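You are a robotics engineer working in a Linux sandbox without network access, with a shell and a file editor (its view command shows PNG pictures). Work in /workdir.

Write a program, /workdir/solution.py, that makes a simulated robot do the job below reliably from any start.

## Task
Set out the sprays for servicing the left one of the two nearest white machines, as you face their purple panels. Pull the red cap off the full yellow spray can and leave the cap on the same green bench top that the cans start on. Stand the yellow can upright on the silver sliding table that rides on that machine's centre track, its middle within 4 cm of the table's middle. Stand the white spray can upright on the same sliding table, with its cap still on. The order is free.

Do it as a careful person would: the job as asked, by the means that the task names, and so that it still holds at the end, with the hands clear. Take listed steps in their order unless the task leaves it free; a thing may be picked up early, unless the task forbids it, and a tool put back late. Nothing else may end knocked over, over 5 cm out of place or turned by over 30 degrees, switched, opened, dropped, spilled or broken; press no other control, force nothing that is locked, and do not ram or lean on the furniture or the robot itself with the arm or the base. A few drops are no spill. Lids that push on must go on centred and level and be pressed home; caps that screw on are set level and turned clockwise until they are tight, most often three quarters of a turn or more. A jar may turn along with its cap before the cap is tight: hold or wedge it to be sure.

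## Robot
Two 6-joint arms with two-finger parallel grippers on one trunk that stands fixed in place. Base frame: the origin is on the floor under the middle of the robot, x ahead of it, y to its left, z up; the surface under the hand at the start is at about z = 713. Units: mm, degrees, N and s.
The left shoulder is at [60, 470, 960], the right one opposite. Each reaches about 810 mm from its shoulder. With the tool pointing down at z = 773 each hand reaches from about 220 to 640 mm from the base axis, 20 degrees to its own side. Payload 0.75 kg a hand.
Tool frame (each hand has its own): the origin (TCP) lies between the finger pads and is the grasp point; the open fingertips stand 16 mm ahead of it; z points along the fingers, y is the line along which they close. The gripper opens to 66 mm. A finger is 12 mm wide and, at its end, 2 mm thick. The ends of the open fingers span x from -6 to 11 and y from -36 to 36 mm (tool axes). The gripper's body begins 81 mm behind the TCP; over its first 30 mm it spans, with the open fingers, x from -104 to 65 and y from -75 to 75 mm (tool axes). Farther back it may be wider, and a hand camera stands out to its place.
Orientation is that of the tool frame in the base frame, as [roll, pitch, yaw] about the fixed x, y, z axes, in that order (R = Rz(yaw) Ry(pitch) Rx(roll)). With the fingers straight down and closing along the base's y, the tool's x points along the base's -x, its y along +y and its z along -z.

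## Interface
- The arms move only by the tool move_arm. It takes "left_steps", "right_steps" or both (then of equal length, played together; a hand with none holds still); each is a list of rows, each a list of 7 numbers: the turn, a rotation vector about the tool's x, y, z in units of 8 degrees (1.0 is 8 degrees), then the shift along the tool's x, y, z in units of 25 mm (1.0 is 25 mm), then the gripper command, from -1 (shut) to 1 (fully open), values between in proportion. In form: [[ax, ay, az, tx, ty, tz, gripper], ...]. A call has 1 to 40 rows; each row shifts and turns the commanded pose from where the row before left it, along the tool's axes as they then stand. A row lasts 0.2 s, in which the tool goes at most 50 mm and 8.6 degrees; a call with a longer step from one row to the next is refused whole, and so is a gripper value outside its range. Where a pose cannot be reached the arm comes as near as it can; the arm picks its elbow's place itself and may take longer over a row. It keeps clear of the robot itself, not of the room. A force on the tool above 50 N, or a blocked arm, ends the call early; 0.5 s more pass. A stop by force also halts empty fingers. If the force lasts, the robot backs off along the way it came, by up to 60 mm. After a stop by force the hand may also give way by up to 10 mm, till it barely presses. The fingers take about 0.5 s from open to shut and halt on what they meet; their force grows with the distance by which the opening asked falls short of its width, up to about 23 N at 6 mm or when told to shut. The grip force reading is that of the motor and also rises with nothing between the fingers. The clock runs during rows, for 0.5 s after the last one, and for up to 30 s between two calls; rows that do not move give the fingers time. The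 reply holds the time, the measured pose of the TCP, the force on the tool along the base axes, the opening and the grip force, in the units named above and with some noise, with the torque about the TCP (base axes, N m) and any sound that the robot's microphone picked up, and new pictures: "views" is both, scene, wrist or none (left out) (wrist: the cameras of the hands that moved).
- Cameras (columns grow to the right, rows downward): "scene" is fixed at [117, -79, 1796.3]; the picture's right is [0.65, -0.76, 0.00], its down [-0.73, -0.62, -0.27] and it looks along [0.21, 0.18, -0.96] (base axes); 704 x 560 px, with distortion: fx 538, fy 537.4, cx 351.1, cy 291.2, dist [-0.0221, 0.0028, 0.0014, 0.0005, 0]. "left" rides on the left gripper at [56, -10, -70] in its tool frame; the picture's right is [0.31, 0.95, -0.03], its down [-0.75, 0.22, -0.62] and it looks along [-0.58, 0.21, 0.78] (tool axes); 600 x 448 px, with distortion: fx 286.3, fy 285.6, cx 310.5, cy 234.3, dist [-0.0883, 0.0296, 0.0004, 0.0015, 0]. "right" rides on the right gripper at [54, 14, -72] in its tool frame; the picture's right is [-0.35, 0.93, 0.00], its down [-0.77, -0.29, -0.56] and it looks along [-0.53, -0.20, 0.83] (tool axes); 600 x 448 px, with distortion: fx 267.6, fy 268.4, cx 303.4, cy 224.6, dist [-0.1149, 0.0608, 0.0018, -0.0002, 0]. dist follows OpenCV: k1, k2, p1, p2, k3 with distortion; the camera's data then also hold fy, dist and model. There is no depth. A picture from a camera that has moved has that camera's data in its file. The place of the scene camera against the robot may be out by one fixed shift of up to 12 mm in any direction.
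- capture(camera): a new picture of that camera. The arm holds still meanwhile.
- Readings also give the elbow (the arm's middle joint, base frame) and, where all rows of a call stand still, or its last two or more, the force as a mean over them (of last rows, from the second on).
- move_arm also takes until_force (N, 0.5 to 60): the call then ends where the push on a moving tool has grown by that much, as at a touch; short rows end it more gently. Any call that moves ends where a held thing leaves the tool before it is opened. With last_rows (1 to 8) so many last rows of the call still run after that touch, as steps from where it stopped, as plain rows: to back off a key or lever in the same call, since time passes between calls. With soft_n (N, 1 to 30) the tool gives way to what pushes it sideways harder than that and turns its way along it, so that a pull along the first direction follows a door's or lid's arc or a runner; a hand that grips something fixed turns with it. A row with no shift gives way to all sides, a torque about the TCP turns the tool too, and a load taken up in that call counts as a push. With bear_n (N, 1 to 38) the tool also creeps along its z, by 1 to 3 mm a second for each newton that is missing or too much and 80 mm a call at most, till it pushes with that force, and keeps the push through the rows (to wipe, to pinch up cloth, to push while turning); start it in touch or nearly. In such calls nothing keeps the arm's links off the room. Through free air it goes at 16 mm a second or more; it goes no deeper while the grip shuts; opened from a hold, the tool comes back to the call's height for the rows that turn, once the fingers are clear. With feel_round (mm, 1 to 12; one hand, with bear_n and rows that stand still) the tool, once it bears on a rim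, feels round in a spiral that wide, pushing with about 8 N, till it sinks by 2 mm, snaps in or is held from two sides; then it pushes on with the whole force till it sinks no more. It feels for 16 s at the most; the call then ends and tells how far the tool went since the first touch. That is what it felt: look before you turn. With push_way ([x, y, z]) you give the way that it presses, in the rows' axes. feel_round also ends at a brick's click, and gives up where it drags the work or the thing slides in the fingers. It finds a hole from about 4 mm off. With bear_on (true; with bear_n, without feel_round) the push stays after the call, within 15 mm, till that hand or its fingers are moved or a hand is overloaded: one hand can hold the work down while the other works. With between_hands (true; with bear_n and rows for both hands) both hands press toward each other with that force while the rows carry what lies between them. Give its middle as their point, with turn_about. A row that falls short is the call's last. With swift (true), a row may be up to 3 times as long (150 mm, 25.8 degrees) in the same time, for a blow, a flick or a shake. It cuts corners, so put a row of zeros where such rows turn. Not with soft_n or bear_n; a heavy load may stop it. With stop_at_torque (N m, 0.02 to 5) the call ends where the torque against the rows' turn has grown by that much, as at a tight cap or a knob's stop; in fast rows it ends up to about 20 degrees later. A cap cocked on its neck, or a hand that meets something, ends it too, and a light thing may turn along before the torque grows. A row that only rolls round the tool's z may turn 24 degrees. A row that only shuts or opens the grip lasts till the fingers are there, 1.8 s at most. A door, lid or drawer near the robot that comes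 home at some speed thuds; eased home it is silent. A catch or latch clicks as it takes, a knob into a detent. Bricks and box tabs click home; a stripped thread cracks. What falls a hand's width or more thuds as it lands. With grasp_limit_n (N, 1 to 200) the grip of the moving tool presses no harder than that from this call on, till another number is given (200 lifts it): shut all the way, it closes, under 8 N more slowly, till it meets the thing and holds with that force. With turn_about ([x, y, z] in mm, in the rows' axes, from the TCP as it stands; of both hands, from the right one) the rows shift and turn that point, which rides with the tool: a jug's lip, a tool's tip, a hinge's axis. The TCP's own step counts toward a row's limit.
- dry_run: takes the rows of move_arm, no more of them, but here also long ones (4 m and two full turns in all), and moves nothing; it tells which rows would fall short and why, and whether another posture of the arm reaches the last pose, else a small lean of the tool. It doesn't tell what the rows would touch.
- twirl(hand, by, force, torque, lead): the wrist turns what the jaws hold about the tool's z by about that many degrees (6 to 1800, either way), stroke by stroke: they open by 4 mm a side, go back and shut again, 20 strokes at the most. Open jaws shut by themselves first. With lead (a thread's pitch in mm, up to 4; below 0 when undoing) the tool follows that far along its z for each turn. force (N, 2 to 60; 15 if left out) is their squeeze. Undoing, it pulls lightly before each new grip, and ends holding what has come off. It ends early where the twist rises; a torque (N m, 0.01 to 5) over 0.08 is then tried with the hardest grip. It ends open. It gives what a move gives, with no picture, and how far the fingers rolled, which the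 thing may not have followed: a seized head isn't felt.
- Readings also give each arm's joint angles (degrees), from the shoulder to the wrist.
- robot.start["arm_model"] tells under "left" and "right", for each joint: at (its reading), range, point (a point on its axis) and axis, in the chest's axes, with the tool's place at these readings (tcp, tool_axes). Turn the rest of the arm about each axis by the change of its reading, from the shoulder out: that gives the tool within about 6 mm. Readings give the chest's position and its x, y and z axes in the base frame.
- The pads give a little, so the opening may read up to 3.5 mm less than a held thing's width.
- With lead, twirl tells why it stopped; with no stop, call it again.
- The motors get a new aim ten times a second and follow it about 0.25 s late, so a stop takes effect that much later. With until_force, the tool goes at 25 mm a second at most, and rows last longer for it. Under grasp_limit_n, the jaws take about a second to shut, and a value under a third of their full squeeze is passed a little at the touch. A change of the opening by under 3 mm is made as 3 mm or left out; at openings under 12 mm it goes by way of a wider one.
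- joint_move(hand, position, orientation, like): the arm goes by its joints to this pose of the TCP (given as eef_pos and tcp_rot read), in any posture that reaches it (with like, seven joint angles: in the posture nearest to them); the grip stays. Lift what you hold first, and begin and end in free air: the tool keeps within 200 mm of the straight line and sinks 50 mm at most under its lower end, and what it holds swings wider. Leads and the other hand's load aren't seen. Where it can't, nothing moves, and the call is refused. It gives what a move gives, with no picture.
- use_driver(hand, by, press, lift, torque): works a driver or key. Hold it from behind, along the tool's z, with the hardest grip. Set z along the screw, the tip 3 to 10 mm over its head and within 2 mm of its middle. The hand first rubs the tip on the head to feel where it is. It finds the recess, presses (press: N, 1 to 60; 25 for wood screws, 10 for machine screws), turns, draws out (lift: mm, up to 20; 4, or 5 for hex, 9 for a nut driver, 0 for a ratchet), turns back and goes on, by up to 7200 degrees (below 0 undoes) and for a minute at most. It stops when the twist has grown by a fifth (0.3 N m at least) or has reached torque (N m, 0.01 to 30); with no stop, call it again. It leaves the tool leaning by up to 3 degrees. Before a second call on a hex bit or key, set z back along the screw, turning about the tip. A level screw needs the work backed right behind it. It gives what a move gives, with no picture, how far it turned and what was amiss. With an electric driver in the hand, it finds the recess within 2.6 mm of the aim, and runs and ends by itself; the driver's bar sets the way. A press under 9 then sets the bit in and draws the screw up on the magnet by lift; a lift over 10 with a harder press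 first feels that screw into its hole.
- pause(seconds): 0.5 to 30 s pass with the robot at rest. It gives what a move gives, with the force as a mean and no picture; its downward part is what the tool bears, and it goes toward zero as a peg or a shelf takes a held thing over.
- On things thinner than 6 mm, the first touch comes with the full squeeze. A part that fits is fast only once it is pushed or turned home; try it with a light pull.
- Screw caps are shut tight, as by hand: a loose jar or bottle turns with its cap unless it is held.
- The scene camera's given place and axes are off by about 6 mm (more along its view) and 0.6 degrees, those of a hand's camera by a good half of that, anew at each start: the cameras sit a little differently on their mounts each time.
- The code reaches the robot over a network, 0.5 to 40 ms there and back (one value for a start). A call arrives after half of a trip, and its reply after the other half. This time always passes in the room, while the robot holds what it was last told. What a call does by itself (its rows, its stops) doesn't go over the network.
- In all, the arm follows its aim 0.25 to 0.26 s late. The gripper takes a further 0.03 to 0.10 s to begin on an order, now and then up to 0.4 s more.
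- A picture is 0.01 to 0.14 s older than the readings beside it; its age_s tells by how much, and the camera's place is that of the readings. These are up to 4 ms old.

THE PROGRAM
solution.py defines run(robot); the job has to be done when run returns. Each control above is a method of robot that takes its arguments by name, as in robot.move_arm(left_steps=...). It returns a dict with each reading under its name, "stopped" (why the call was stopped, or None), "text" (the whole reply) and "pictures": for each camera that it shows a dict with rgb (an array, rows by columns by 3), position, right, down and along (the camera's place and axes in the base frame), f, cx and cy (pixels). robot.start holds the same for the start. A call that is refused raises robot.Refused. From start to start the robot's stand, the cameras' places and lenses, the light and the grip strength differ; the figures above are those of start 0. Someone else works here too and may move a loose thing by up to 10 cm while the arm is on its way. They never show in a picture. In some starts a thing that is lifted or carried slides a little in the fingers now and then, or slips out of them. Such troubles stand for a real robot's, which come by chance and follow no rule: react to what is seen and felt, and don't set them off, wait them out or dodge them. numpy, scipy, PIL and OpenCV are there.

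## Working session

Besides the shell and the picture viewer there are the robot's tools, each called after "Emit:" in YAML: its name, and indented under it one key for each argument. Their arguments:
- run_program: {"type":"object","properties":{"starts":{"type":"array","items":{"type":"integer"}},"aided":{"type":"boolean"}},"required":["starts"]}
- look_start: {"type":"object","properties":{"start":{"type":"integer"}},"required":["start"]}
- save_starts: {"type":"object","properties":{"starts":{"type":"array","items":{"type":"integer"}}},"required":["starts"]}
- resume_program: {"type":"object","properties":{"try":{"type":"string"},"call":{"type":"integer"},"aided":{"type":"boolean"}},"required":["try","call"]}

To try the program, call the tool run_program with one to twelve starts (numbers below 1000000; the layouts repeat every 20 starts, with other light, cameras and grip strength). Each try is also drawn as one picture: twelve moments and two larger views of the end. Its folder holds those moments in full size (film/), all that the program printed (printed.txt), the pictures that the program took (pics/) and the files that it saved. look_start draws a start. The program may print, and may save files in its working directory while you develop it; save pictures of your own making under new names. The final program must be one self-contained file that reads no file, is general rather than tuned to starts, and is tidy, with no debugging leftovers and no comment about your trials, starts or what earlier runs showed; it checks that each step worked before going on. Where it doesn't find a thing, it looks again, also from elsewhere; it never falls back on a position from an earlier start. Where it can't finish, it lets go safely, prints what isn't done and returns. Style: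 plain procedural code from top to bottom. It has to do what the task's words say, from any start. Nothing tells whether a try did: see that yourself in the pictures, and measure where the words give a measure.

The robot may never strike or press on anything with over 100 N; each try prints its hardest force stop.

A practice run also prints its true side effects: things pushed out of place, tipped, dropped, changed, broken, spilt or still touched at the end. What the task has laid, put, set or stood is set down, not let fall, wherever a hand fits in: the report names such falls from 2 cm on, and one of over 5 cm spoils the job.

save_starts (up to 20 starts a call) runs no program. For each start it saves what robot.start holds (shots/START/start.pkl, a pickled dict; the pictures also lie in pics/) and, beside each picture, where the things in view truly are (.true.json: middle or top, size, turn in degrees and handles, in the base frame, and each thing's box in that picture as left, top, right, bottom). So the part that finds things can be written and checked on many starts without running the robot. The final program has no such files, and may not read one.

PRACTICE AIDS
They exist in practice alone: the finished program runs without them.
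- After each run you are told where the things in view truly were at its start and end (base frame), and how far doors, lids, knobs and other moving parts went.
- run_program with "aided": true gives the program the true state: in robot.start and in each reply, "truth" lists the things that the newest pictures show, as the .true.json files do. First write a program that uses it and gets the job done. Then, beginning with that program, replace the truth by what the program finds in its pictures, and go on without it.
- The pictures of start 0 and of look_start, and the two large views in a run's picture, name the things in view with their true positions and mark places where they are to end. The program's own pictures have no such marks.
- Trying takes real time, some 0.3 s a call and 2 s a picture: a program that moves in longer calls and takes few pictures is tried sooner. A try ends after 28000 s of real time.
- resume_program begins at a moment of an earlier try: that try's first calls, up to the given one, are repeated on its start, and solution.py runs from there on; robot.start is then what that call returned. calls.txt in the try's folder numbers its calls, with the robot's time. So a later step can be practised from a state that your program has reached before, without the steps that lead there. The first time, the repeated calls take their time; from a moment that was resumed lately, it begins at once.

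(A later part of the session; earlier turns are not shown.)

View /workdir/v/sc0.png

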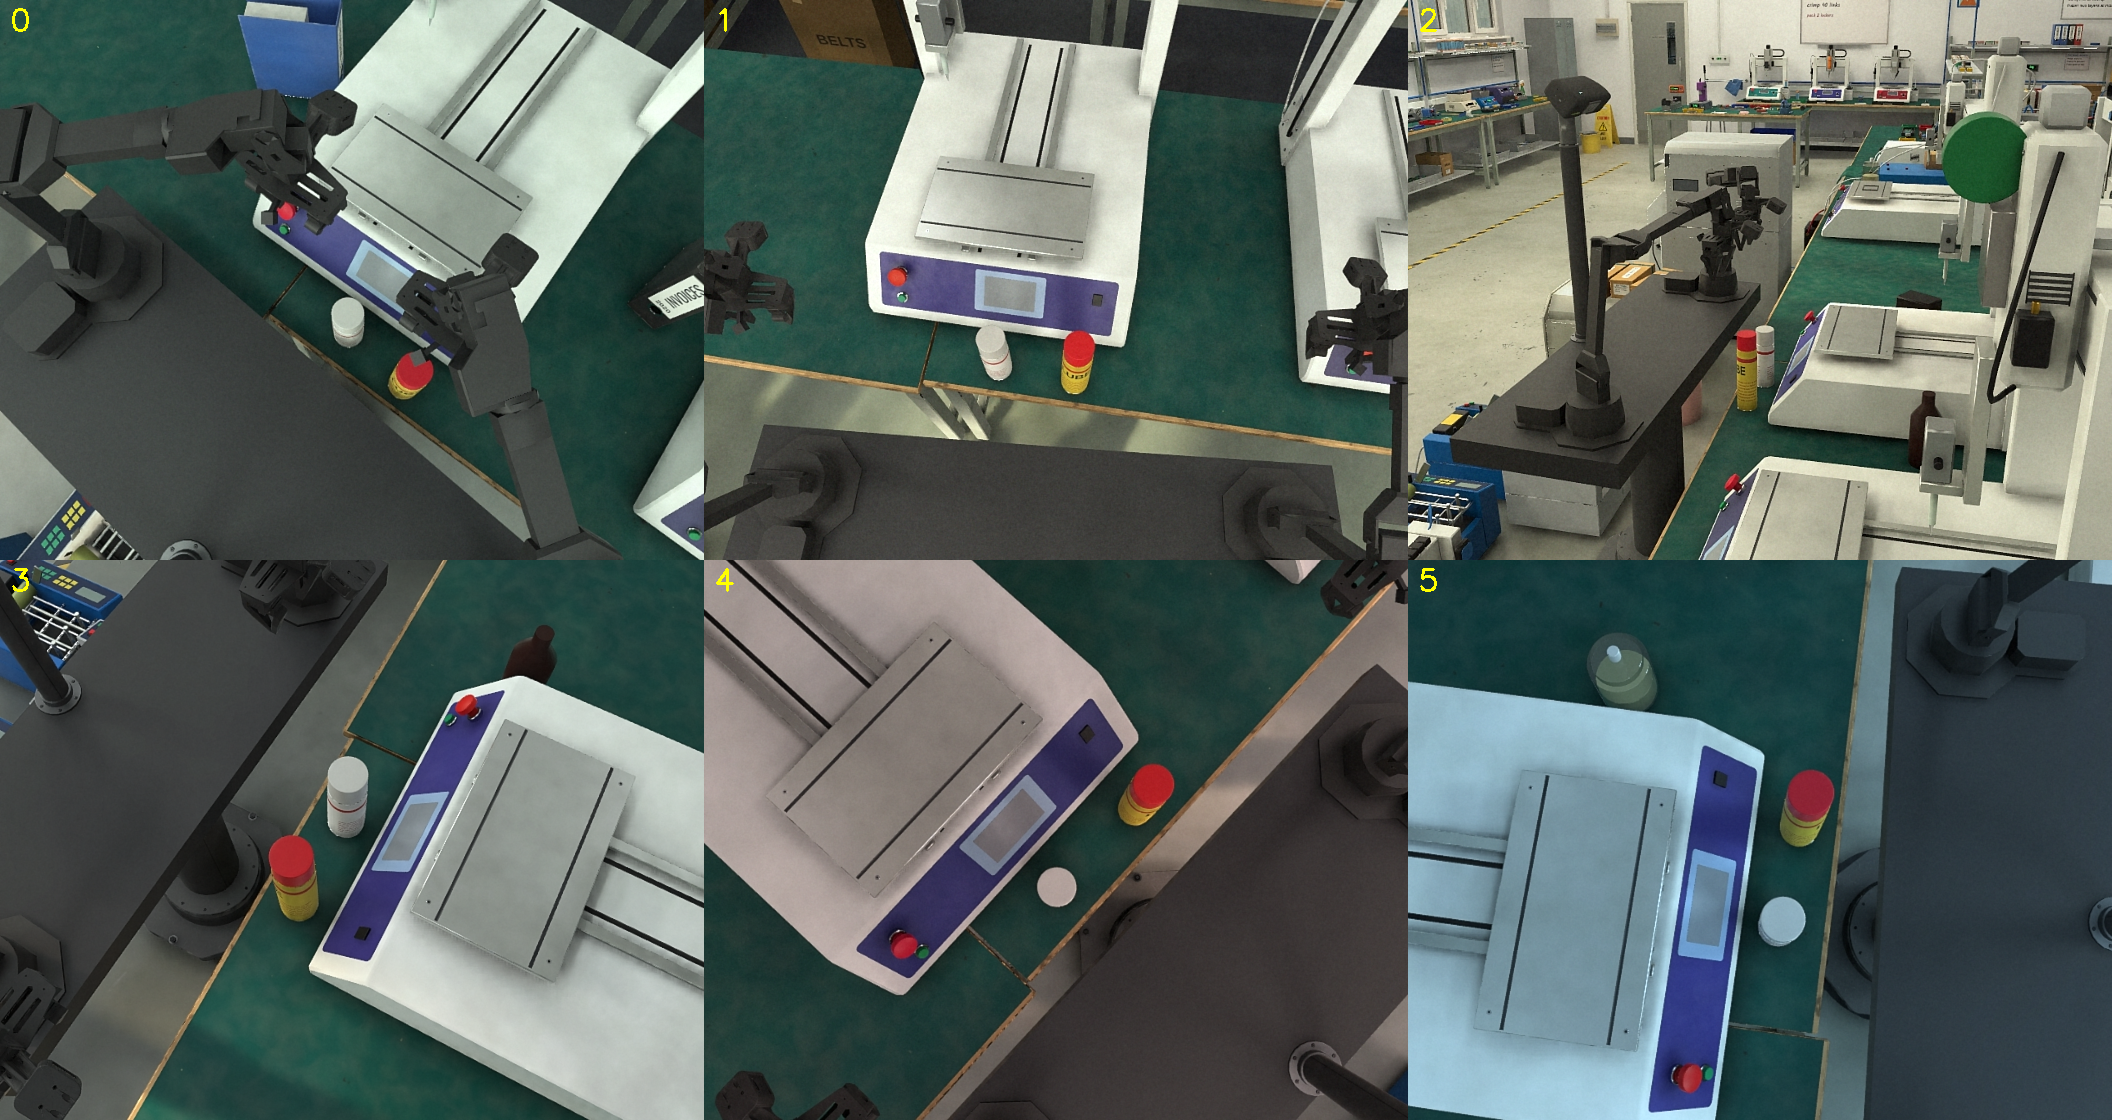

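View /workdir/v/sc6.png

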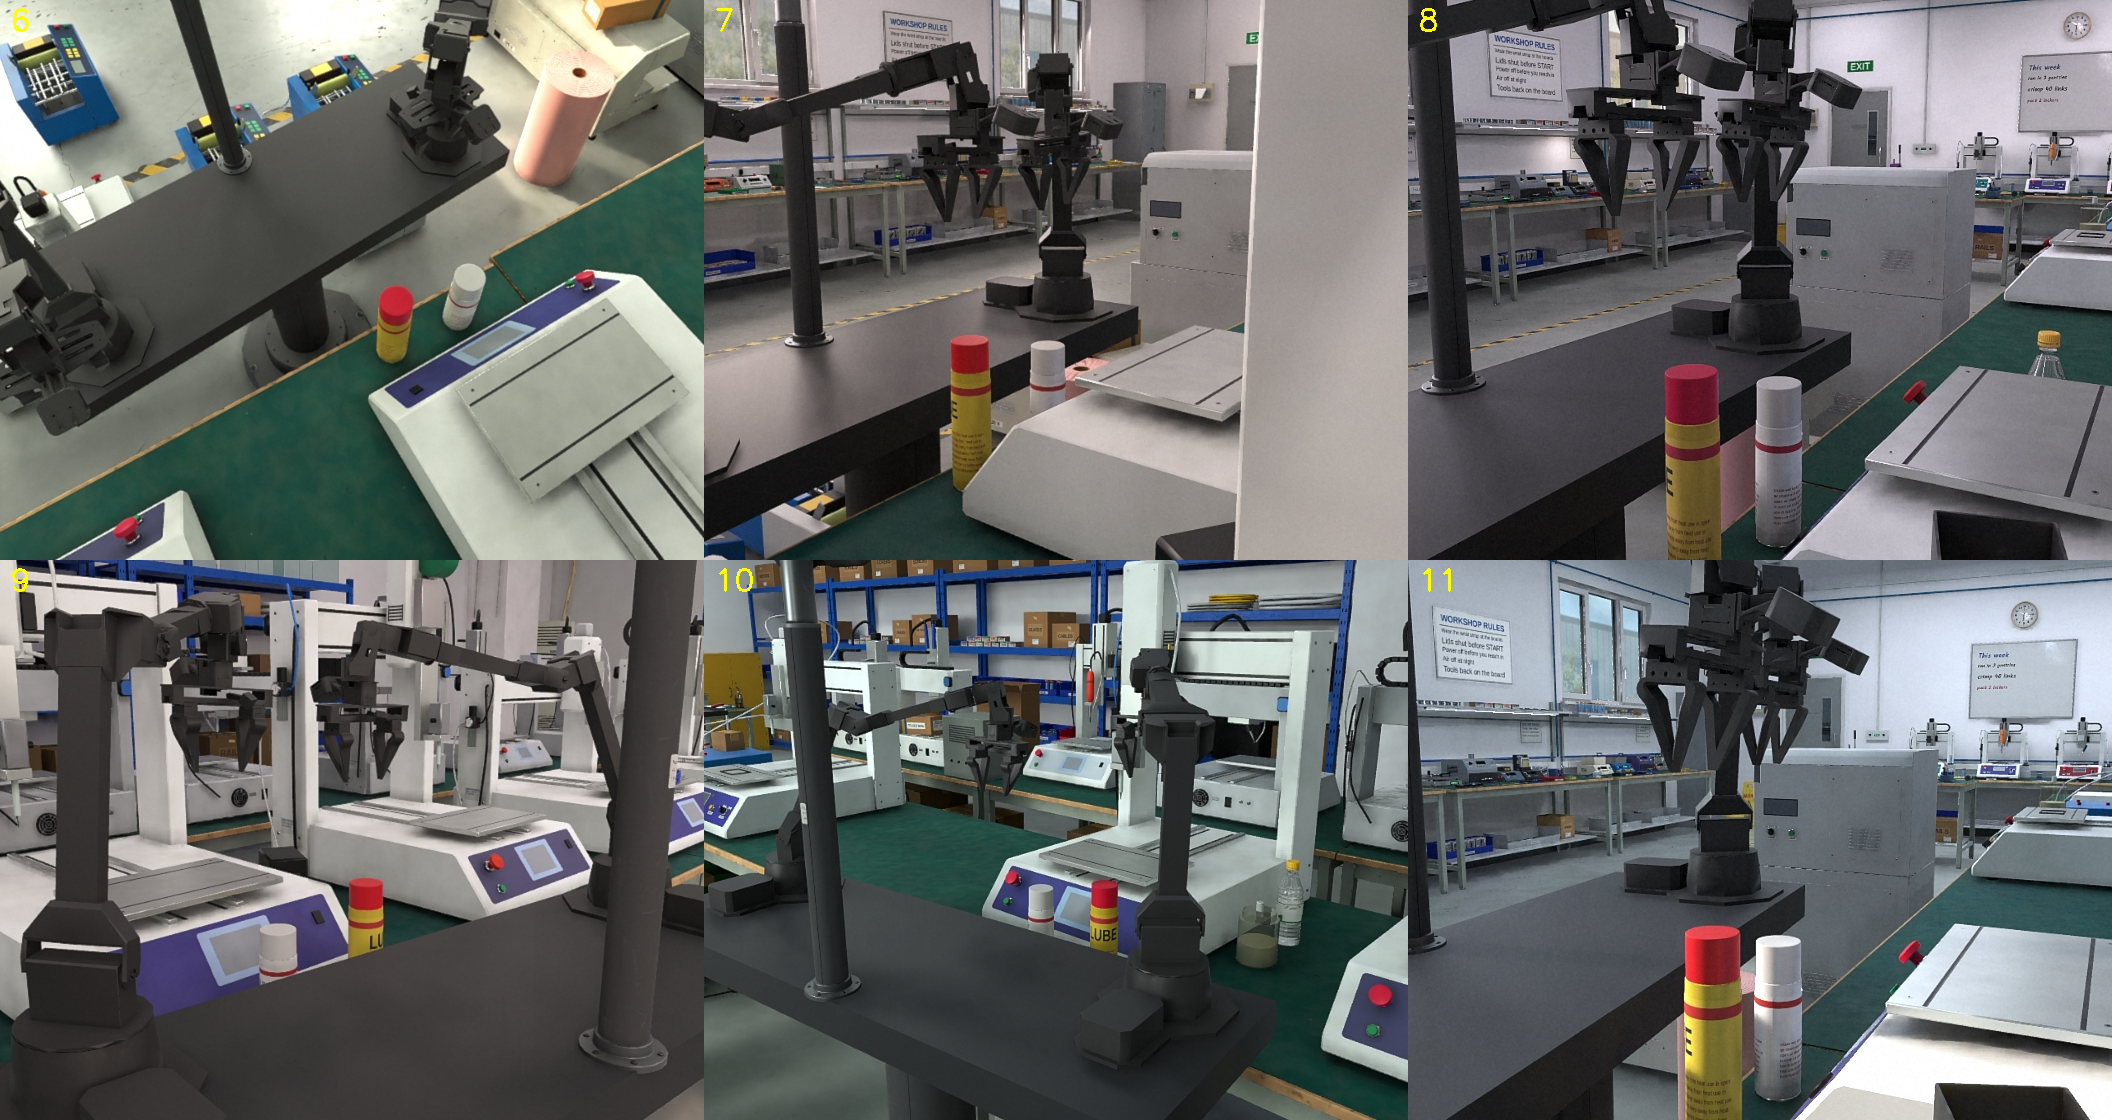

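View /workdir/v/sc12.png

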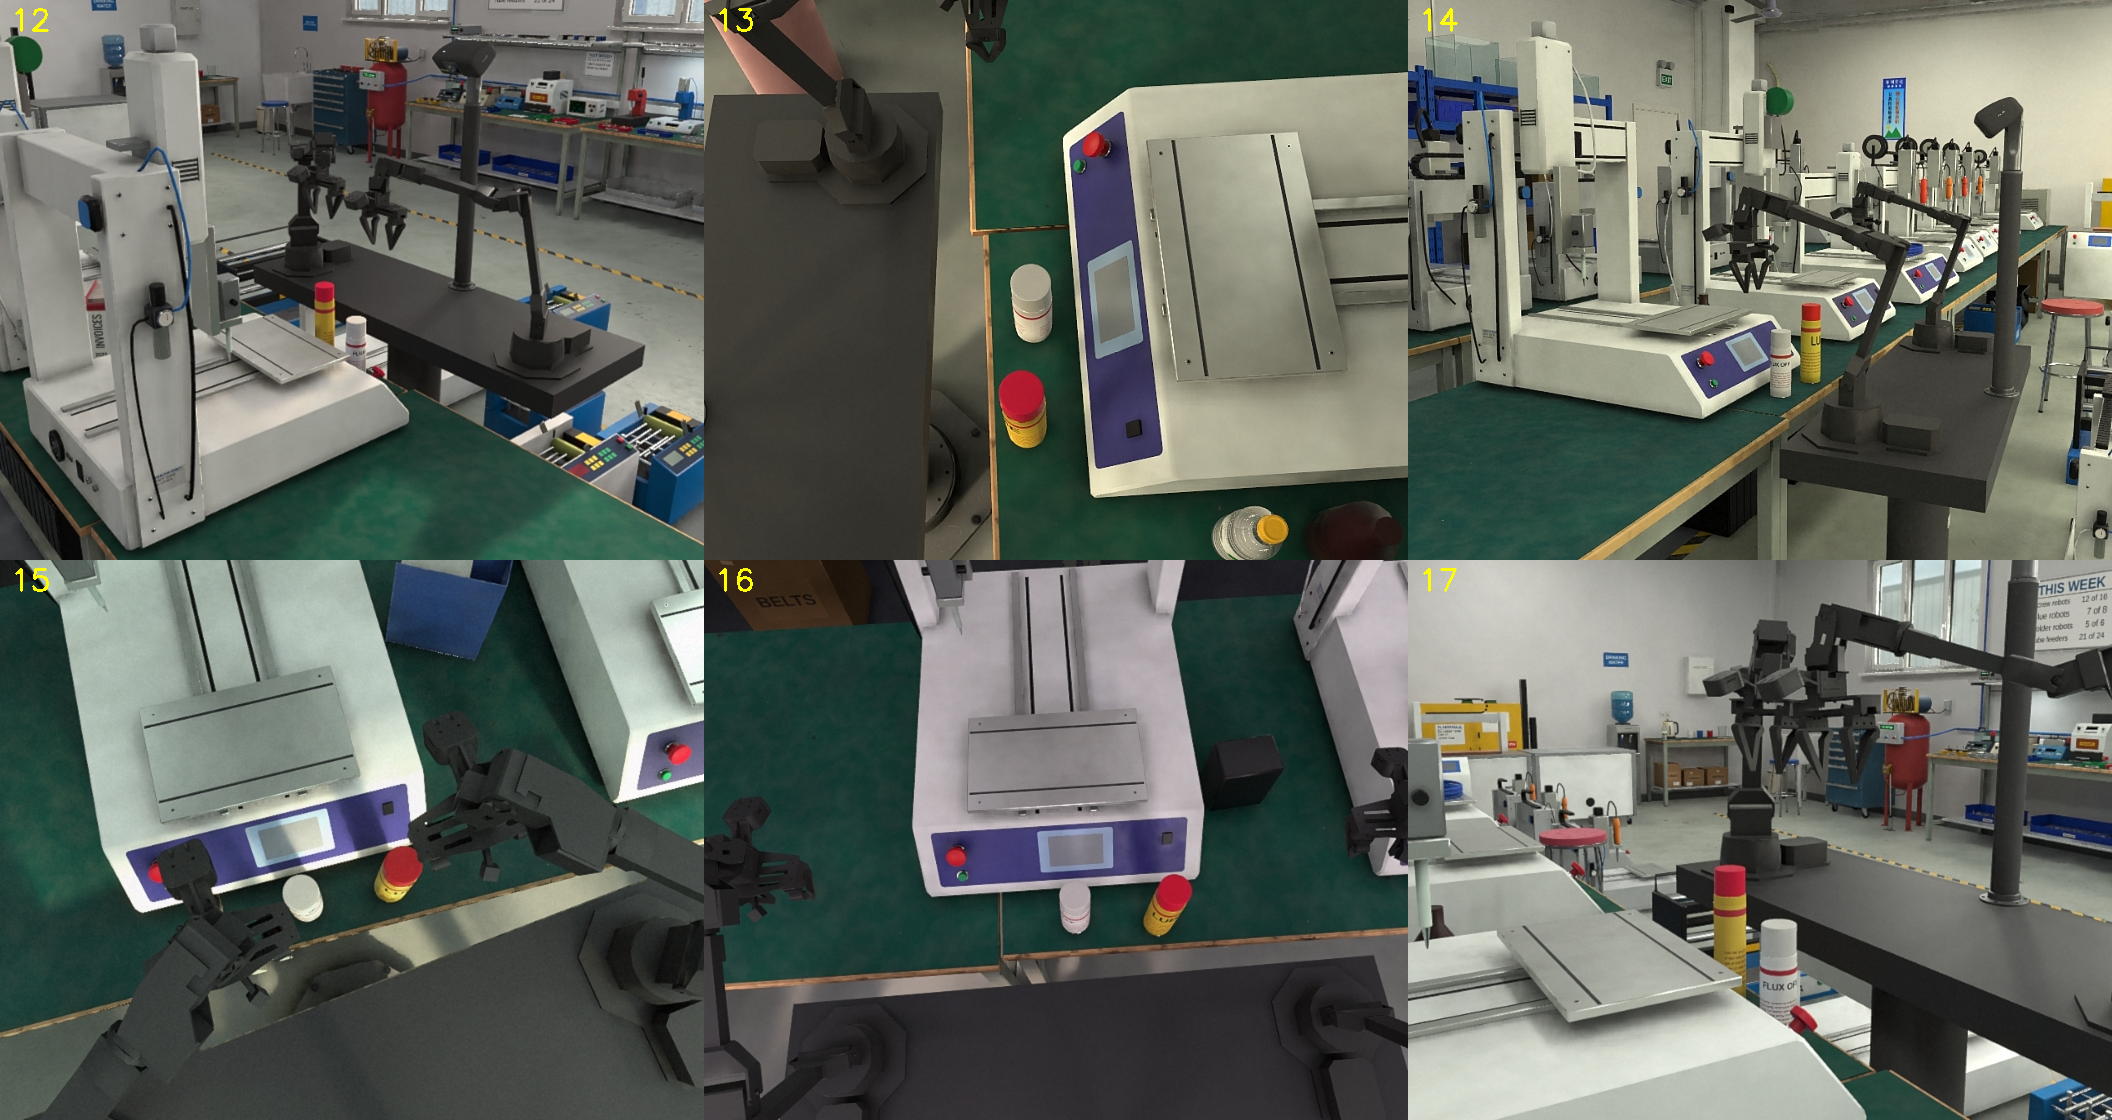

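```bash
cd /workdir; python3 -c "
import json,pickle,numpy as np
for i in range(20):
    d=pickle.load(open(f'shots/{i}/start.pkl','rb'))
    T={}
    for c in ['scene','left','right']:
        for t in json.load(open(f'shots/{i}/pics/000_{c}.true.json'))['things']:
            T[(t['name'],tuple(t['centre']))]=t
    print('---',i,d['left_eef_pos'],d['right_eef_pos'],d['pictures']['scene']['position'],d['pictures']['scene']['along'],d['pictures']['scene']['f'])
    for k,t in sorted(T.items()):
        if 'button' in k[0]: continue
        print('   ',k[0][-22:],t['centre'],t.get('size',''),t.get('foot_top_z',''),t.get('axis',''),t.get('now',''),t.get('shut_open',''))
"
```

```text
--- 0 [307.5, 177.6, 1114.2] [277.4, -84.8, 1113.1] [ 117.   -79.  1796.3] [ 0.2085  0.1779 -0.9617] 538.0
    can cap [265.0, -82.0, 913.0] [57.0, 56.0, 41.0] [893.0, 934.0]   
    can cap [274.0, 67.0, 867.0] [57.0, 56.0, 41.0] [847.0, 888.0]   
    d robot emergency stop [361.0, 291.0, 847.0]   [0.78, 0.05, -0.62] 0.0 [0.0, 8.0]
    t finished robot table [537.0, 107.0, 895.0]   [1.0, 0.06, 0.0] 0.0 [0.0, 275.0]
    flux cleaner can [274.0, 67.0, 797.0] [58.0, 58.0, 167.0] [713.0, 880.0]   
    lubricant can [265.0, -82.0, 820.0] [58.0, 58.0, 213.0] [713.0, 926.0]   
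--- 1 [300.7, 470.2, 1157.6] [300.0, -470.0, 1157.8] [   2.7  -31.7 1962.7] [ 0.4492  0.0359 -0.8927] 522.8
    can cap [331.0, -59.0, 1016.0] [60.0, 58.0, 46.0] [993.0, 1039.0]   
    can cap [351.0, 116.0, 965.0] [60.0, 58.0, 46.0] [942.0, 988.0]   
    d robot emergency stop [497.0, 345.0, 943.0]   [0.78, -0.06, -0.62] 0.0 [0.0, 8.0]
    t finished robot table [662.0, 116.0, 996.0]   [1.0, -0.08, 0.0] 0.0 [0.0, 305.0]
    flux cleaner can [351.0, 116.0, 887.0] [60.0, 60.0, 184.0] [795.0, 979.0]   
    lubricant can [331.0, -59.0, 912.0] [60.0, 60.0, 235.0] [795.0, 1030.0]   
    d robot emergency stop [396.0, -659.0, 943.0]   [0.78, -0.06, -0.62] 0.0 [0.0, 8.0]
--- 2 [261.6, 127.7, 1125.6] [258.2, -132.2, 1125.4] [  820.3 -1858.9  1735. ] [-0.2388  0.9094 -0.3406] 752.8
    can cap [322.0, -96.0, 923.0] [54.0, 52.0, 41.0] [903.0, 944.0]   
    can cap [334.0, 52.0, 877.0] [54.0, 52.0, 41.0] [857.0, 898.0]   
    d robot emergency stop [421.0, 277.0, 857.0]   [0.78, 0.04, -0.62] 0.0 [0.0, 8.0]
    t finished robot table [596.0, 89.0, 905.0]   [1.0, 0.05, 0.0] 0.0 [0.0, 276.0]
    flux cleaner can [334.0, 52.0, 807.0] [54.0, 54.0, 167.0] [723.0, 890.0]   
    lubricant can [322.0, -96.0, 830.0] [54.0, 54.0, 213.0] [723.0, 936.0]   
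--- 3 [250.1, 147.9, 1209.7] [299.8, -470.4, 1157.6] [ 611.3 -347.5 1946.6] [-0.1972  0.323  -0.9256] 682.3
    can cap [386.0, 80.0, 951.0] [66.0, 64.0, 46.0] [928.0, 974.0]   
    can cap [394.0, -96.0, 1002.0] [66.0, 64.0, 46.0] [979.0, 1025.0]   
    d robot emergency stop [484.0, 320.0, 925.0]   [0.78, 0.05, -0.62] 0.0 [0.0, 8.0]
    t finished robot table [677.0, 119.0, 977.0]   [1.0, 0.06, 0.0] 0.0 [0.0, 301.0]
    flux cleaner can [386.0, 80.0, 872.0] [66.0, 66.0, 186.0] [779.0, 965.0]   
    lubricant can [394.0, -96.0, 897.0] [66.0, 66.0, 237.0] [779.0, 1016.0]   
    d robot emergency stop [523.0, -674.0, 925.0]   [0.78, 0.05, -0.62] 0.0 [0.0, 8.0]
--- 4 [300.5, 470.4, 1156.9] [300.3, -469.8, 1157.6] [ 293.8   90.7 2042.2] [ 0.0619 -0.0666 -0.9959] 685.9
    can cap [313.0, -121.0, 1040.0] [60.0, 58.0, 49.0] [1015.0, 1064.0]   
    can cap [314.0, 79.0, 985.0] [60.0, 58.0, 49.0] [960.0, 1009.0]   
    d robot emergency stop [426.0, 308.0, 949.0]   [0.78, 0.01, -0.62] 0.0 [0.0, 8.0]
    t finished robot table [614.0, 94.0, 1003.0]   [1.0, 0.02, 0.0] 0.0 [0.0, 307.0]
    flux cleaner can [314.0, 79.0, 900.0] [60.0, 60.0, 199.0] [801.0, 999.0]   
    lubricant can [313.0, -121.0, 927.0] [60.0, 60.0, 254.0] [801.0, 1054.0]   
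    d robot emergency stop [422.0, -709.0, 949.0]   [0.78, 0.01, -0.62] 0.0 [0.0, 8.0]
--- 5 [300.0, 469.8, 1156.8] [300.2, -470.0, 1158.1] [ 372.   110.4 2043.7] [ 0.0141 -0.159  -0.9872] 731.6
    can cap [323.0, -123.0, 1035.0] [65.0, 64.0, 50.0] [1010.0, 1060.0]   
    d robot emergency stop [462.0, 285.0, 944.0]   [0.78, -0.04, -0.62] 0.0 [0.0, 9.0]
    t finished robot table [637.0, 57.0, 998.0]   [1.0, -0.05, 0.0] 0.0 [0.0, 310.0]
    flux cleaner can [345.0, 49.0, 894.0] [66.0, 66.0, 201.0] [793.0, 995.0]   
    lubricant can [323.0, -123.0, 922.0] [66.0, 66.0, 257.0] [793.0, 1050.0]   
    d robot emergency stop [390.0, -740.0, 944.0]   [0.78, -0.04, -0.62] 0.0 [0.0, 9.0]
--- 6 [280.8, 216.7, 1202.1] [299.8, -469.2, 1157.6] [ 770.  -276.3 1961.5] [-0.4006  0.2926 -0.8683] 559.6
    can cap [420.0, 37.0, 993.0] [65.0, 63.0, 46.0] [970.0, 1016.0]   
    can cap [445.0, 207.0, 942.0] [65.0, 63.0, 46.0] [919.0, 965.0]   
    t finished robot table [734.0, 199.0, 969.0]   [1.0, -0.09, 0.0] 0.0 [0.0, 300.0]
    flux cleaner can [445.0, 207.0, 864.0] [65.0, 65.0, 184.0] [771.0, 956.0]   
    lubricant can [420.0, 37.0, 889.0] [65.0, 65.0, 235.0] [771.0, 1006.0]   
    d robot emergency stop [463.0, -561.0, 917.0]   [0.78, -0.07, -0.62] 0.0 [0.0, 8.0]
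--- 7 [274.4, 93.9, 1124.3] [266.9, -113.5, 1125.1] [ 956.  -934.1 1251. ] [-0.5636  0.8059 -0.1813] 783.4
    can cap [277.0, -114.0, 919.0] [55.0, 54.0, 41.0] [899.0, 940.0]   
    can cap [295.0, 56.0, 874.0] [55.0, 54.0, 41.0] [853.0, 894.0]   
    d robot emergency stop [407.0, 262.0, 858.0]   [0.78, -0.05, -0.62] 0.0 [0.0, 8.0]
    t finished robot table [561.0, 53.0, 906.0]   [1.0, -0.07, 0.0] 0.0 [0.0, 280.0]
    flux cleaner can [295.0, 56.0, 804.0] [55.0, 55.0, 164.0] [722.0, 886.0]   
    lubricant can [277.0, -114.0, 827.0] [55.0, 55.0, 210.0] [722.0, 931.0]   
--- 8 [281.3, 73.8, 1135.0] [257.9, -133.1, 1135.5] [ 725.  -715.2 1191.9] [-0.4733  0.8645 -0.1692] 750.9
    can cap [310.0, -126.0, 945.0] [53.0, 52.0, 46.0] [922.0, 968.0]   
    can cap [326.0, 25.0, 894.0] [53.0, 52.0, 46.0] [871.0, 917.0]   
    d robot emergency stop [422.0, 241.0, 856.0]   [0.78, 0.01, -0.62] 0.0 [0.0, 8.0]
    t finished robot table [590.0, 48.0, 904.0]   [1.0, 0.01, 0.0] 0.0 [0.0, 276.0]
    flux cleaner can [326.0, 25.0, 815.0] [54.0, 54.0, 185.0] [722.0, 908.0]   
    lubricant can [310.0, -126.0, 841.0] [54.0, 54.0, 237.0] [722.0, 959.0]   
--- 9 [312.6, 167.9, 1106.4] [282.5, -64.8, 1080.0] [-592.   706.3 1230.8] [ 0.7537 -0.62   -0.2183] 760.4
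    can cap [290.0, -76.0, 878.0] [55.0, 54.0, 39.0] [859.0, 897.0]   
    can cap [294.0, 92.0, 835.0] [55.0, 54.0, 39.0] [815.0, 854.0]   
    d robot emergency stop [368.0, 304.0, 821.0]   [0.78, 0.08, -0.62] 0.0 [0.0, 7.0]
    t finished robot table [548.0, 131.0, 868.0]   [0.99, 0.1, 0.0] 0.0 [0.0, 269.0]
    flux cleaner can [294.0, 92.0, 768.0] [55.0, 55.0, 156.0] [690.0, 846.0]   
    lubricant can [290.0, -76.0, 790.0] [55.0, 55.0, 200.0] [690.0, 890.0]   
--- 10 [283.8, 61.9, 1083.5] [307.8, -283.9, 1150.0] [-899.4 -955.9 1412.5] [ 0.7713  0.5816 -0.2585] 752.8
    can cap [309.0, -197.0, 890.0] [55.0, 53.0, 42.0] [869.0, 911.0]   
    can cap [321.0, -27.0, 843.0] [55.0, 53.0, 42.0] [822.0, 864.0]   
    d robot emergency stop [447.0, 155.0, 817.0]   [0.78, -0.09, -0.62] 0.0 [0.0, 7.0]
    t finished robot table [585.0, -51.0, 864.0]   [0.99, -0.11, 0.0] 0.0 [0.0, 268.0]
    flux cleaner can [321.0, -27.0, 772.0] [55.0, 55.0, 169.0] [687.0, 856.0]   
    lubricant can [309.0, -197.0, 795.0] [55.0, 55.0, 215.0] [687.0, 902.0]   
--- 11 [276.0, 91.0, 1100.7] [304.4, -181.1, 1101.7] [ 569.5 -787.4 1126.8] [-0.3103  0.941  -0.1349] 757.0
    can cap [297.0, -143.0, 911.0] [54.0, 53.0, 44.0] [889.0, 933.0]   
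    can cap [312.0, 17.0, 862.0] [54.0, 53.0, 44.0] [840.0, 884.0]   
    d robot emergency stop [440.0, 209.0, 829.0]   [0.78, -0.08, -0.62] 0.0 [0.0, 7.0]
    t finished robot table [581.0, 4.0, 875.0]   [0.99, -0.1, 0.0] 0.0 [0.0, 268.0]
    flux cleaner can [312.0, 17.0, 787.0] [55.0, 55.0, 177.0] [698.0, 875.0]   
    lubricant can [297.0, -143.0, 811.0] [55.0, 55.0, 226.0] [698.0, 924.0]   
--- 12 [265.2, 119.2, 1110.4] [260.9, -128.0, 1138.5] [1561.  1451.5 1707. ] [-0.6194 -0.7042 -0.3472] 760.4
    can cap [288.0, -89.0, 915.0] [54.0, 53.0, 43.0] [894.0, 936.0]   
    can cap [311.0, 72.0, 868.0] [54.0, 53.0, 43.0] [846.0, 889.0]   
    d robot emergency stop [414.0, 264.0, 841.0]   [0.78, -0.02, -0.62] 0.0 [0.0, 8.0]
    t finished robot table [571.0, 67.0, 888.0]   [1.0, -0.03, 0.0] 0.0 [0.0, 272.0]
    flux cleaner can [311.0, 72.0, 795.0] [55.0, 55.0, 171.0] [709.0, 880.0]   
    lubricant can [288.0, -89.0, 818.0] [55.0, 55.0, 219.0] [709.0, 928.0]   
--- 13 [300.1, 470.2, 1157.6] [300.3, -469.6, 1156.7] [ 373.  -246.6 2037.9] [ 0.0074  0.3827 -0.9238] 768.0
    can cap [351.0, 146.0, 996.0] [59.0, 58.0, 47.0] [973.0, 1020.0]   
    d robot emergency stop [455.0, 400.0, 972.0]   [0.78, 0.04, -0.62] 0.0 [0.0, 9.0]
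    t finished robot table [653.0, 187.0, 1026.0]   [1.0, 0.05, 0.0] 0.0 [0.0, 313.0]
    flux cleaner can [351.0, 146.0, 915.0] [60.0, 60.0, 191.0] [820.0, 1011.0]   
    lubricant can [339.0, -26.0, 941.0] [60.0, 60.0, 244.0] [820.0, 1063.0]   
    d robot emergency stop [481.0, -637.0, 972.0]   [0.78, 0.04, -0.62] 0.0 [0.0, 9.0]
--- 14 [300.3, 469.6, 1157.8] [300.0, -470.6, 1157.3] [-385.2 1997.3 1419.6] [ 0.3975 -0.9058 -0.1466] 752.8
    can cap [354.0, -87.0, 994.0] [58.0, 56.0, 44.0] [972.0, 1016.0]   
    can cap [382.0, 82.0, 945.0] [58.0, 56.0, 44.0] [923.0, 967.0]   
    d robot emergency stop [500.0, 310.0, 926.0]   [0.78, -0.05, -0.62] 0.0 [0.0, 8.0]
    t finished robot table [666.0, 86.0, 978.0]   [1.0, -0.06, 0.0] 0.0 [0.0, 301.0]
    flux cleaner can [382.0, 82.0, 869.0] [58.0, 58.0, 178.0] [780.0, 958.0]   
    lubricant can [354.0, -87.0, 894.0] [58.0, 58.0, 227.0] [780.0, 1007.0]   
    d robot emergency stop [416.0, -683.0, 926.0]   [0.78, -0.05, -0.62] 0.0 [0.0, 8.0]
--- 15 [271.6, 105.1, 1120.7] [302.5, -185.1, 1121.8] [2.1170e+02 1.7000e+00 1.8121e+03] [ 0.2082 -0.0797 -0.9748] 581.9
    can cap [328.0, -143.0, 927.0] [58.0, 57.0, 44.0] [905.0, 948.0]   
    can cap [349.0, 15.0, 878.0] [58.0, 57.0, 44.0] [856.0, 900.0]   
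    d robot emergency stop [471.0, 222.0, 848.0]   [0.78, -0.08, -0.62] 0.0 [0.0, 8.0]
    t finished robot table [614.0, 12.0, 896.0]   [0.99, -0.11, 0.0] 0.0 [0.0, 274.0]
    flux cleaner can [349.0, 15.0, 803.0] [59.0, 59.0, 176.0] [715.0, 891.0]   
    lubricant can [328.0, -143.0, 827.0] [59.0, 59.0, 225.0] [715.0, 940.0]   
--- 16 [300.0, 470.4, 1157.5] [299.9, -470.7, 1157.4] [  26.3   28.5 1973.8] [ 0.3914 -0.0329 -0.9197] 529.7
    can cap [295.0, -169.0, 1011.0] [61.0, 60.0, 46.0] [988.0, 1034.0]   
    d robot emergency stop [433.0, 250.0, 937.0]   [0.78, -0.01, -0.62] 0.0 [0.0, 8.0]
    t finished robot table [614.0, 31.0, 990.0]   [1.0, -0.01, 0.0] 0.0 [0.0, 306.0]
    flux cleaner can [316.0, 13.0, 881.0] [62.0, 62.0, 185.0] [788.0, 973.0]   
    iron heater unit [608.0, -393.0, 872.0] [95.0, 137.0, 169.0] [788.0, 957.0]   
    lubricant can [295.0, -169.0, 906.0] [62.0, 62.0, 237.0] [788.0, 1024.0]   
    d robot emergency stop [398.0, -764.0, 937.0]   [0.78, -0.01, -0.62] 0.0 [0.0, 8.0]
--- 17 [274.4, 96.3, 1107.3] [270.5, -105.8, 1107.8] [ 924.9  925.2 1214.1] [-0.5251 -0.8351 -0.164 ] 760.4
    can cap [311.0, -133.0, 911.0] [52.0, 51.0, 42.0] [890.0, 932.0]   
    can cap [330.0, 41.0, 864.0] [52.0, 51.0, 42.0] [843.0, 885.0]   
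    d robot emergency stop [438.0, 248.0, 839.0]   [0.78, -0.02, -0.62] 0.0 [0.0, 8.0]
    t finished robot table [595.0, 50.0, 887.0]   [1.0, -0.03, 0.0] 0.0 [0.0, 273.0]
    flux cleaner can [330.0, 41.0, 792.0] [53.0, 53.0, 170.0] [706.0, 877.0]   
    lubricant can [311.0, -133.0, 815.0] [53.0, 53.0, 217.0] [706.0, 924.0]   
--- 18 [300.0, 470.6, 1157.5] [300.6, -470.0, 1157.7] [ 305.9  -69.5 2057.1] [ 0.0613  0.0601 -0.9963] 603.7
    can cap [298.0, -133.0, 1048.0] [68.0, 66.0, 49.0] [1023.0, 1072.0]   
    can cap [315.0, 51.0, 993.0] [68.0, 66.0, 49.0] [968.0, 1017.0]   
    d robot emergency stop [427.0, 282.0, 961.0]   [0.78, -0.01, -0.62] 0.0 [0.0, 9.0]
    t finished robot table [612.0, 59.0, 1015.0]   [1.0, -0.01, 0.0] 0.0 [0.0, 313.0]
    flux cleaner can [315.0, 51.0, 908.0] [69.0, 69.0, 199.0] [809.0, 1007.0]   
    lubricant can [298.0, -133.0, 936.0] [69.0, 69.0, 253.0] [809.0, 1062.0]   
    d robot emergency stop [395.0, -753.0, 961.0]   [0.78, -0.01, -0.62] 0.0 [0.0, 9.0]
    waste glue jar [636.0, 472.0, 890.0] [103.0, 103.0, 162.0] [809.0, 971.0]   
--- 19 [273.3, 98.9, 1132.7] [263.4, -122.0, 1132.8] [ 781.6 1406.9 1391.6] [-0.2981 -0.9263 -0.2307] 745.4
    can cap [305.0, -124.0, 940.0] [56.0, 54.0, 46.0] [917.0, 963.0]   
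    can cap [313.0, 44.0, 889.0] [56.0, 54.0, 46.0] [866.0, 912.0]   
    d robot emergency stop [428.0, 257.0, 853.0]   [0.78, -0.02, -0.62] 0.0 [0.0, 8.0]
    t finished robot table [590.0, 55.0, 901.0]   [1.0, -0.03, 0.0] 0.0 [0.0, 279.0]
    flux cleaner can [313.0, 44.0, 810.0] [56.0, 56.0, 185.0] [717.0, 902.0]   
    lubricant can [305.0, -124.0, 835.0] [56.0, 56.0, 236.0] [717.0, 954.0]   
```

```bash
cd /workdir; python3 -c "
import json,pickle,numpy as np
from scipy.spatial.transform import Rotation as Ro
np.set_printoptions(precision=2,suppress=True,linewidth=200)
for i in range(20):
    d=pickle.load(open(f'shots/{i}/start.pkl','rb'))
    print(i,d['left_finger_gap'],d['right_finger_gap'],d['chest position'],d['arm_model']['left']['point'][1],d['arm_model']['right']['point'][1],d['left_tcp_rot'],d['right_tcp_rot'])
    for h in ['left','right']:
        R=Ro.from_euler('xyz',d[h+'_tcp_rot'],degrees=True).as_matrix();p=d['pictures'][h]
        print('    ',h,R.T@(p['position']-d[h+'_eef_pos']),R.T@p['along'],R.T@p['right'],p['f'],p['rgb'].shape,p['dist'],p['model'])
"
python3 -c "
import cv2,numpy as np
for c in ['left','right']:
    ims=[cv2.resize(cv2.imread(f'shots/{i}/pics/000_{c}.png'),(400,299),interpolation=cv2.INTER_AREA) for i in range(20)]
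    for j,i in enumerate(ims): cv2.putText(i,str(j),(10,30),0,1,(0,255,255),2)
    cv2.imwrite(f'v/w{c}.png',np.vstack([np.hstack(ims[k:k+5]) for k in range(0,20,5)]))
"
```

```text
0 66.1 66.1 [-0.1, -0.0, 960.0] [60.0, 470.0, 0.0] [60.0, -470.0, 0.0] [179.4, -0.4, -179.9] [-179.3, -0.3, -180.0]
     left [ 56.41 -10.96 -70.63] [-0.58  0.22  0.78] [ 0.31  0.95 -0.03] 286.3 (448, 600, 3) [-0.09  0.03  0.    0.    0.  ] radial
     right [ 55.28  14.32 -71.79] [-0.53 -0.2   0.83] [-0.35  0.94 -0.  ] 267.6 (448, 600, 3) [-0.11  0.06  0.   -0.    0.  ] radial
1 66.1 66.1 [0.0, 0.1, 960.0] [60.0, 470.0, 0.0] [60.0, -470.0, 0.0] [-180.0, -0.4, 179.9] [-179.9, -0.4, -179.8]
     left [ 52.89 -11.49 -72.23] [-0.53  0.16  0.83] [ 0.2   0.98 -0.06] 319.9 (448, 600, 3) [-0.14  0.04 -0.   -0.    0.  ] radial
     right [ 50.15  18.25 -72.88] [-0.64 -0.12  0.76] [-0.21  0.98 -0.03] 258.2 (448, 600, 3) [-0.1   0.02 -0.    0.    0.  ] radial
2 66.1 66.1 [0.1, 0.2, 960.1] [60.0, 470.0, 0.0] [60.0, -470.0, 0.0] [179.4, -0.3, -180.0] [-179.4, -0.3, 180.0]
     left [ 51.88 -19.34 -72.64] [-0.65  0.15  0.75] [0.3  0.95 0.06] 275.6 (448, 600, 3) [-0.14  0.05 -0.    0.    0.  ] radial
     right [ 51.16  15.58 -69.1 ] [-0.52 -0.12  0.84] [-0.24  0.97 -0.01] 301.9 (448, 600, 3) [-0.14  0.04  0.    0.    0.  ] radial
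3 66.0 66.0 [-0.0, -0.1, 960.0] [60.0, 470.0, 0.0] [60.0, -470.0, 0.0] [179.7, -0.2, -180.0] [-179.9, -0.4, -179.9]
     left [ 51.65 -15.12 -71.8 ] [-0.54  0.12  0.83] [0.21 0.98 0.  ] 283.5 (448, 600, 3) [-0.12  0.03 -0.   -0.    0.  ] radial
     right [ 53.85  19.77 -69.66] [-0.64 -0.15  0.75] [-0.3   0.95 -0.06] 287.9 (448, 600, 3) [-0.13  0.04 -0.    0.    0.  ] radial
4 66.0 66.0 [0.0, 0.0, 959.9] [60.0, 470.0, 0.0] [60.0, -470.0, 0.0] [-179.9, -0.6, 180.0] [179.9, -0.5, -179.8]
     left [ 46.42 -17.92 -68.29] [-0.56  0.15  0.81] [ 0.24  0.97 -0.01] 269.7 (448, 600, 3) [-0.13  0.03 -0.    0.    0.  ] radial
     right [ 54.56  17.11 -70.8 ] [-0.52 -0.15  0.84] [-0.26  0.97  0.01] 279.6 (448, 600, 3) [-0.14  0.03  0.    0.    0.  ] radial
5 66.0 66.0 [0.0, -0.0, 959.9] [60.0, 470.0, 0.0] [60.0, -470.0, 0.0] [179.9, -0.6, -179.9] [179.9, -0.4, 179.8]
     left [ 51.35 -17.49 -68.5 ] [-0.52  0.16  0.84] [ 0.27  0.96 -0.02] 328.9 (448, 600, 3) [-0.14  0.03  0.   -0.    0.  ] radial
     right [ 53.87  17.34 -73.1 ] [-0.53 -0.2   0.82] [-0.31  0.95  0.03] 315.7 (448, 600, 3) [-0.08 -0.    0.   -0.    0.  ] radial
6 66.0 66.0 [-0.1, 0.0, 960.2] [60.0, 470.0, 0.0] [60.0, -470.0, 0.0] [179.5, -0.3, 180.0] [179.9, -0.4, -179.8]
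     left [ 49.76  -8.8  -68.42] [-0.58  0.17  0.8 ] [ 0.25  0.97 -0.02] 311.8 (448, 600, 3) [-0.14  0.03  0.    0.    0.  ] radial
     right [ 49.62  16.29 -68.43] [-0.61 -0.22  0.76] [-0.26  0.96  0.07] 303.8 (448, 600, 3) [-0.13  0.04 -0.   -0.    0.  ] radial
7 66.0 66.0 [0.1, 0.2, 960.1] [60.0, 470.0, 0.0] [60.0, -470.0, 0.0] [179.4, -0.5, 179.9] [-179.5, -0.4, -179.9]
     left [ 51.88  -8.68 -68.24] [-0.61  0.13  0.78] [0.24 0.97 0.02] 322.1 (448, 600, 3) [-0.1   0.01  0.   -0.    0.  ] radial
     right [ 53.78  19.06 -73.  ] [-0.57 -0.1   0.81] [-0.25  0.97 -0.06] 278.2 (448, 600, 3) [-0.14  0.05  0.   -0.    0.  ] radial
8 66.0 66.0 [0.0, 0.0, 960.1] [60.0, 470.0, 0.0] [60.0, -470.0, 0.0] [179.3, -0.4, 179.9] [-179.3, -0.4, -179.9]
     left [ 52.44 -18.37 -67.46] [-0.62  0.21  0.76] [ 0.26  0.96 -0.05] 281.9 (448, 600, 3) [-0.15  0.04  0.   -0.    0.  ] radial
     right [ 48.38  18.89 -73.5 ] [-0.51 -0.21  0.83] [-0.29  0.96  0.06] 298.1 (448, 600, 3) [-0.13  0.03 -0.    0.    0.  ] radial
9 65.9 65.9 [0.0, 0.1, 960.0] [60.0, 470.0, 0.0] [60.0, -470.0, 0.0] [179.4, -0.5, -179.9] [-179.4, -0.3, 180.0]
     left [ 46.82 -19.11 -67.5 ] [-0.63  0.19  0.75] [ 0.24  0.97 -0.04] 258.9 (448, 600, 3) [-0.13  0.04  0.    0.    0.  ] radial
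     right [ 53.35  19.19 -67.73] [-0.62 -0.22  0.75] [-0.26  0.96  0.07] 296.0 (448, 600, 3) [-0.11  0.02 -0.   -0.    0.  ] radial
10 66.0 66.0 [-0.0, 0.1, 960.1] [60.0, 470.0, 0.0] [60.0, -470.0, 0.0] [179.4, -0.4, 179.9] [-179.5, -0.5, -179.9]
     left [ 56.79 -13.43 -73.45] [-0.65  0.12  0.75] [ 0.16  0.99 -0.03] 290.8 (448, 600, 3) [-0.14  0.03  0.   -0.    0.  ] radial
     right [ 58.81  13.86 -73.21] [-0.62 -0.19  0.76] [-0.33  0.94 -0.04] 275.9 (448, 600, 3) [-0.15  0.03  0.   -0.    0.  ] radial
11 66.0 66.0 [-0.0, 0.0, 960.0] [60.0, 470.0, 0.0] [60.0, -470.0, 0.0] [179.3, -0.4, 180.0] [-179.5, -0.4, -179.9]
     left [ 47.18 -11.06 -69.11] [-0.58  0.12  0.81] [0.2  0.98 0.  ] 281.9 (448, 600, 3) [-0.11  0.04 -0.   -0.    0.  ] radial
     right [ 53.98  13.97 -71.75] [-0.53 -0.08  0.85] [-0.29  0.95 -0.09] 315.4 (448, 600, 3) [-0.11  0.03 -0.    0.    0.  ] radial
12 65.9 65.9 [0.2, 0.2, 960.0] [60.0, 470.0, 0.0] [60.0, -470.0, 0.0] [179.3, -0.4, 180.0] [-179.3, -0.2, 180.0]
     left [ 44.27 -18.67 -68.03] [-0.54  0.13  0.83] [0.3  0.95 0.05] 289.9 (448, 600, 3) [-0.12  0.03  0.   -0.    0.  ] radial
     right [ 54.95  18.52 -71.74] [-0.59 -0.15  0.8 ] [-0.2   0.98  0.03] 264.5 (448, 600, 3) [-0.09  0.04  0.   -0.    0.  ] radial
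13 66.1 66.1 [-0.1, -0.1, 959.9] [60.0, 470.0, 0.0] [60.0, -470.0, 0.0] [-179.9, -0.5, 179.9] [179.9, -0.5, -179.8]
     left [ 54.99 -14.12 -70.  ] [-0.56  0.18  0.81] [ 0.2   0.98 -0.08] 326.4 (448, 600, 3) [-0.15  0.04 -0.   -0.    0.  ] radial
     right [ 51.89  14.81 -72.72] [-0.53 -0.12  0.84] [-0.31  0.95 -0.07] 279.9 (448, 600, 3) [-0.1   0.04 -0.    0.    0.  ] radial
14 65.9 65.9 [0.1, -0.1, 959.9] [60.0, 470.0, 0.0] [60.0, -470.0, 0.0] [179.9, -0.5, -179.9] [-179.8, -0.5, 179.7]
     left [ 45.83 -16.   -69.23] [-0.55  0.1   0.83] [0.23 0.97 0.03] 313.2 (448, 600, 3) [-0.14  0.02  0.    0.    0.  ] radial
     right [ 51.76  10.39 -69.49] [-0.52 -0.16  0.84] [-0.24  0.97  0.03] 259.0 (448, 600, 3) [-0.12  0.04 -0.    0.    0.  ] radial
15 66.0 66.0 [-0.0, 0.0, 960.1] [60.0, 470.0, 0.0] [60.0, -470.0, 0.0] [179.5, -0.4, 179.9] [-179.4, -0.3, -180.0]
     left [ 56.27 -12.28 -70.82] [-0.6   0.22  0.77] [ 0.31  0.95 -0.03] 259.5 (448, 600, 3) [-0.11  0.02  0.   -0.    0.  ] radial
     right [ 50.55   7.7  -67.22] [-0.53 -0.18  0.83] [-0.26  0.97  0.04] 301.6 (448, 600, 3) [-0.1   0.03 -0.   -0.    0.  ] radial
16 66.0 66.0 [0.0, 0.0, 960.2] [60.0, 470.0, 0.0] [60.0, -470.0, 0.0] [-179.9, -0.5, -179.9] [180.0, -0.6, 180.0]
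     left [ 54.18 -19.83 -73.3 ] [-0.55  0.11  0.83] [0.32 0.95 0.08] 294.2 (448, 600, 3) [-0.08  0.    0.   -0.    0.  ] radial
     right [ 56.46  18.8  -72.01] [-0.55 -0.18  0.81] [-0.35  0.94 -0.03] 255.3 (448, 600, 3) [-0.08  0.03  0.    0.    0.  ] radial
17 66.0 66.0 [-0.0, 0.1, 960.2] [60.0, 470.0, 0.0] [60.0, -470.0, 0.0] [179.2, -0.3, 180.0] [-179.4, -0.5, -179.7]
     left [ 47.37 -10.42 -69.91] [-0.59  0.09  0.8 ] [ 0.15  0.99 -0.  ] 326.5 (448, 600, 3) [-0.13  0.02 -0.    0.    0.  ] radial
     right [ 47.93  15.71 -70.65] [-0.65 -0.13  0.75] [-0.3   0.95 -0.1 ] 277.0 (448, 600, 3) [-0.14  0.02  0.    0.    0.  ] radial
18 66.0 66.0 [-0.0, -0.1, 960.0] [60.0, 470.0, 0.0] [60.0, -470.0, 0.0] [-180.0, -0.4, 180.0] [179.9, -0.4, 179.7]
     left [ 48.5  -16.   -71.96] [-0.61  0.19  0.77] [ 0.21  0.97 -0.07] 305.8 (448, 600, 3) [-0.15  0.04  0.   -0.    0.  ] radial
     right [ 49.63   9.36 -69.24] [-0.56 -0.17  0.81] [-0.22  0.97  0.05] 244.4 (448, 600, 3) [-0.08  0.02  0.   -0.    0.  ] radial
19 66.0 66.0 [0.0, 0.2, 960.1] [60.0, 470.0, 0.0] [60.0, -470.0, 0.0] [179.4, -0.3, -180.0] [-179.3, -0.3, 180.0]
     left [ 51.27 -17.75 -71.52] [-0.59  0.21  0.78] [ 0.23  0.97 -0.08] 298.9 (448, 600, 3) [-0.09  0.03  0.    0.    0.  ] radial
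     right [ 53.67  11.94 -70.47] [-0.5  -0.16  0.85] [-0.31  0.95  0.  ] 302.7 (448, 600, 3) [-0.09  0.02 -0.   -0.    0.  ] radial
```

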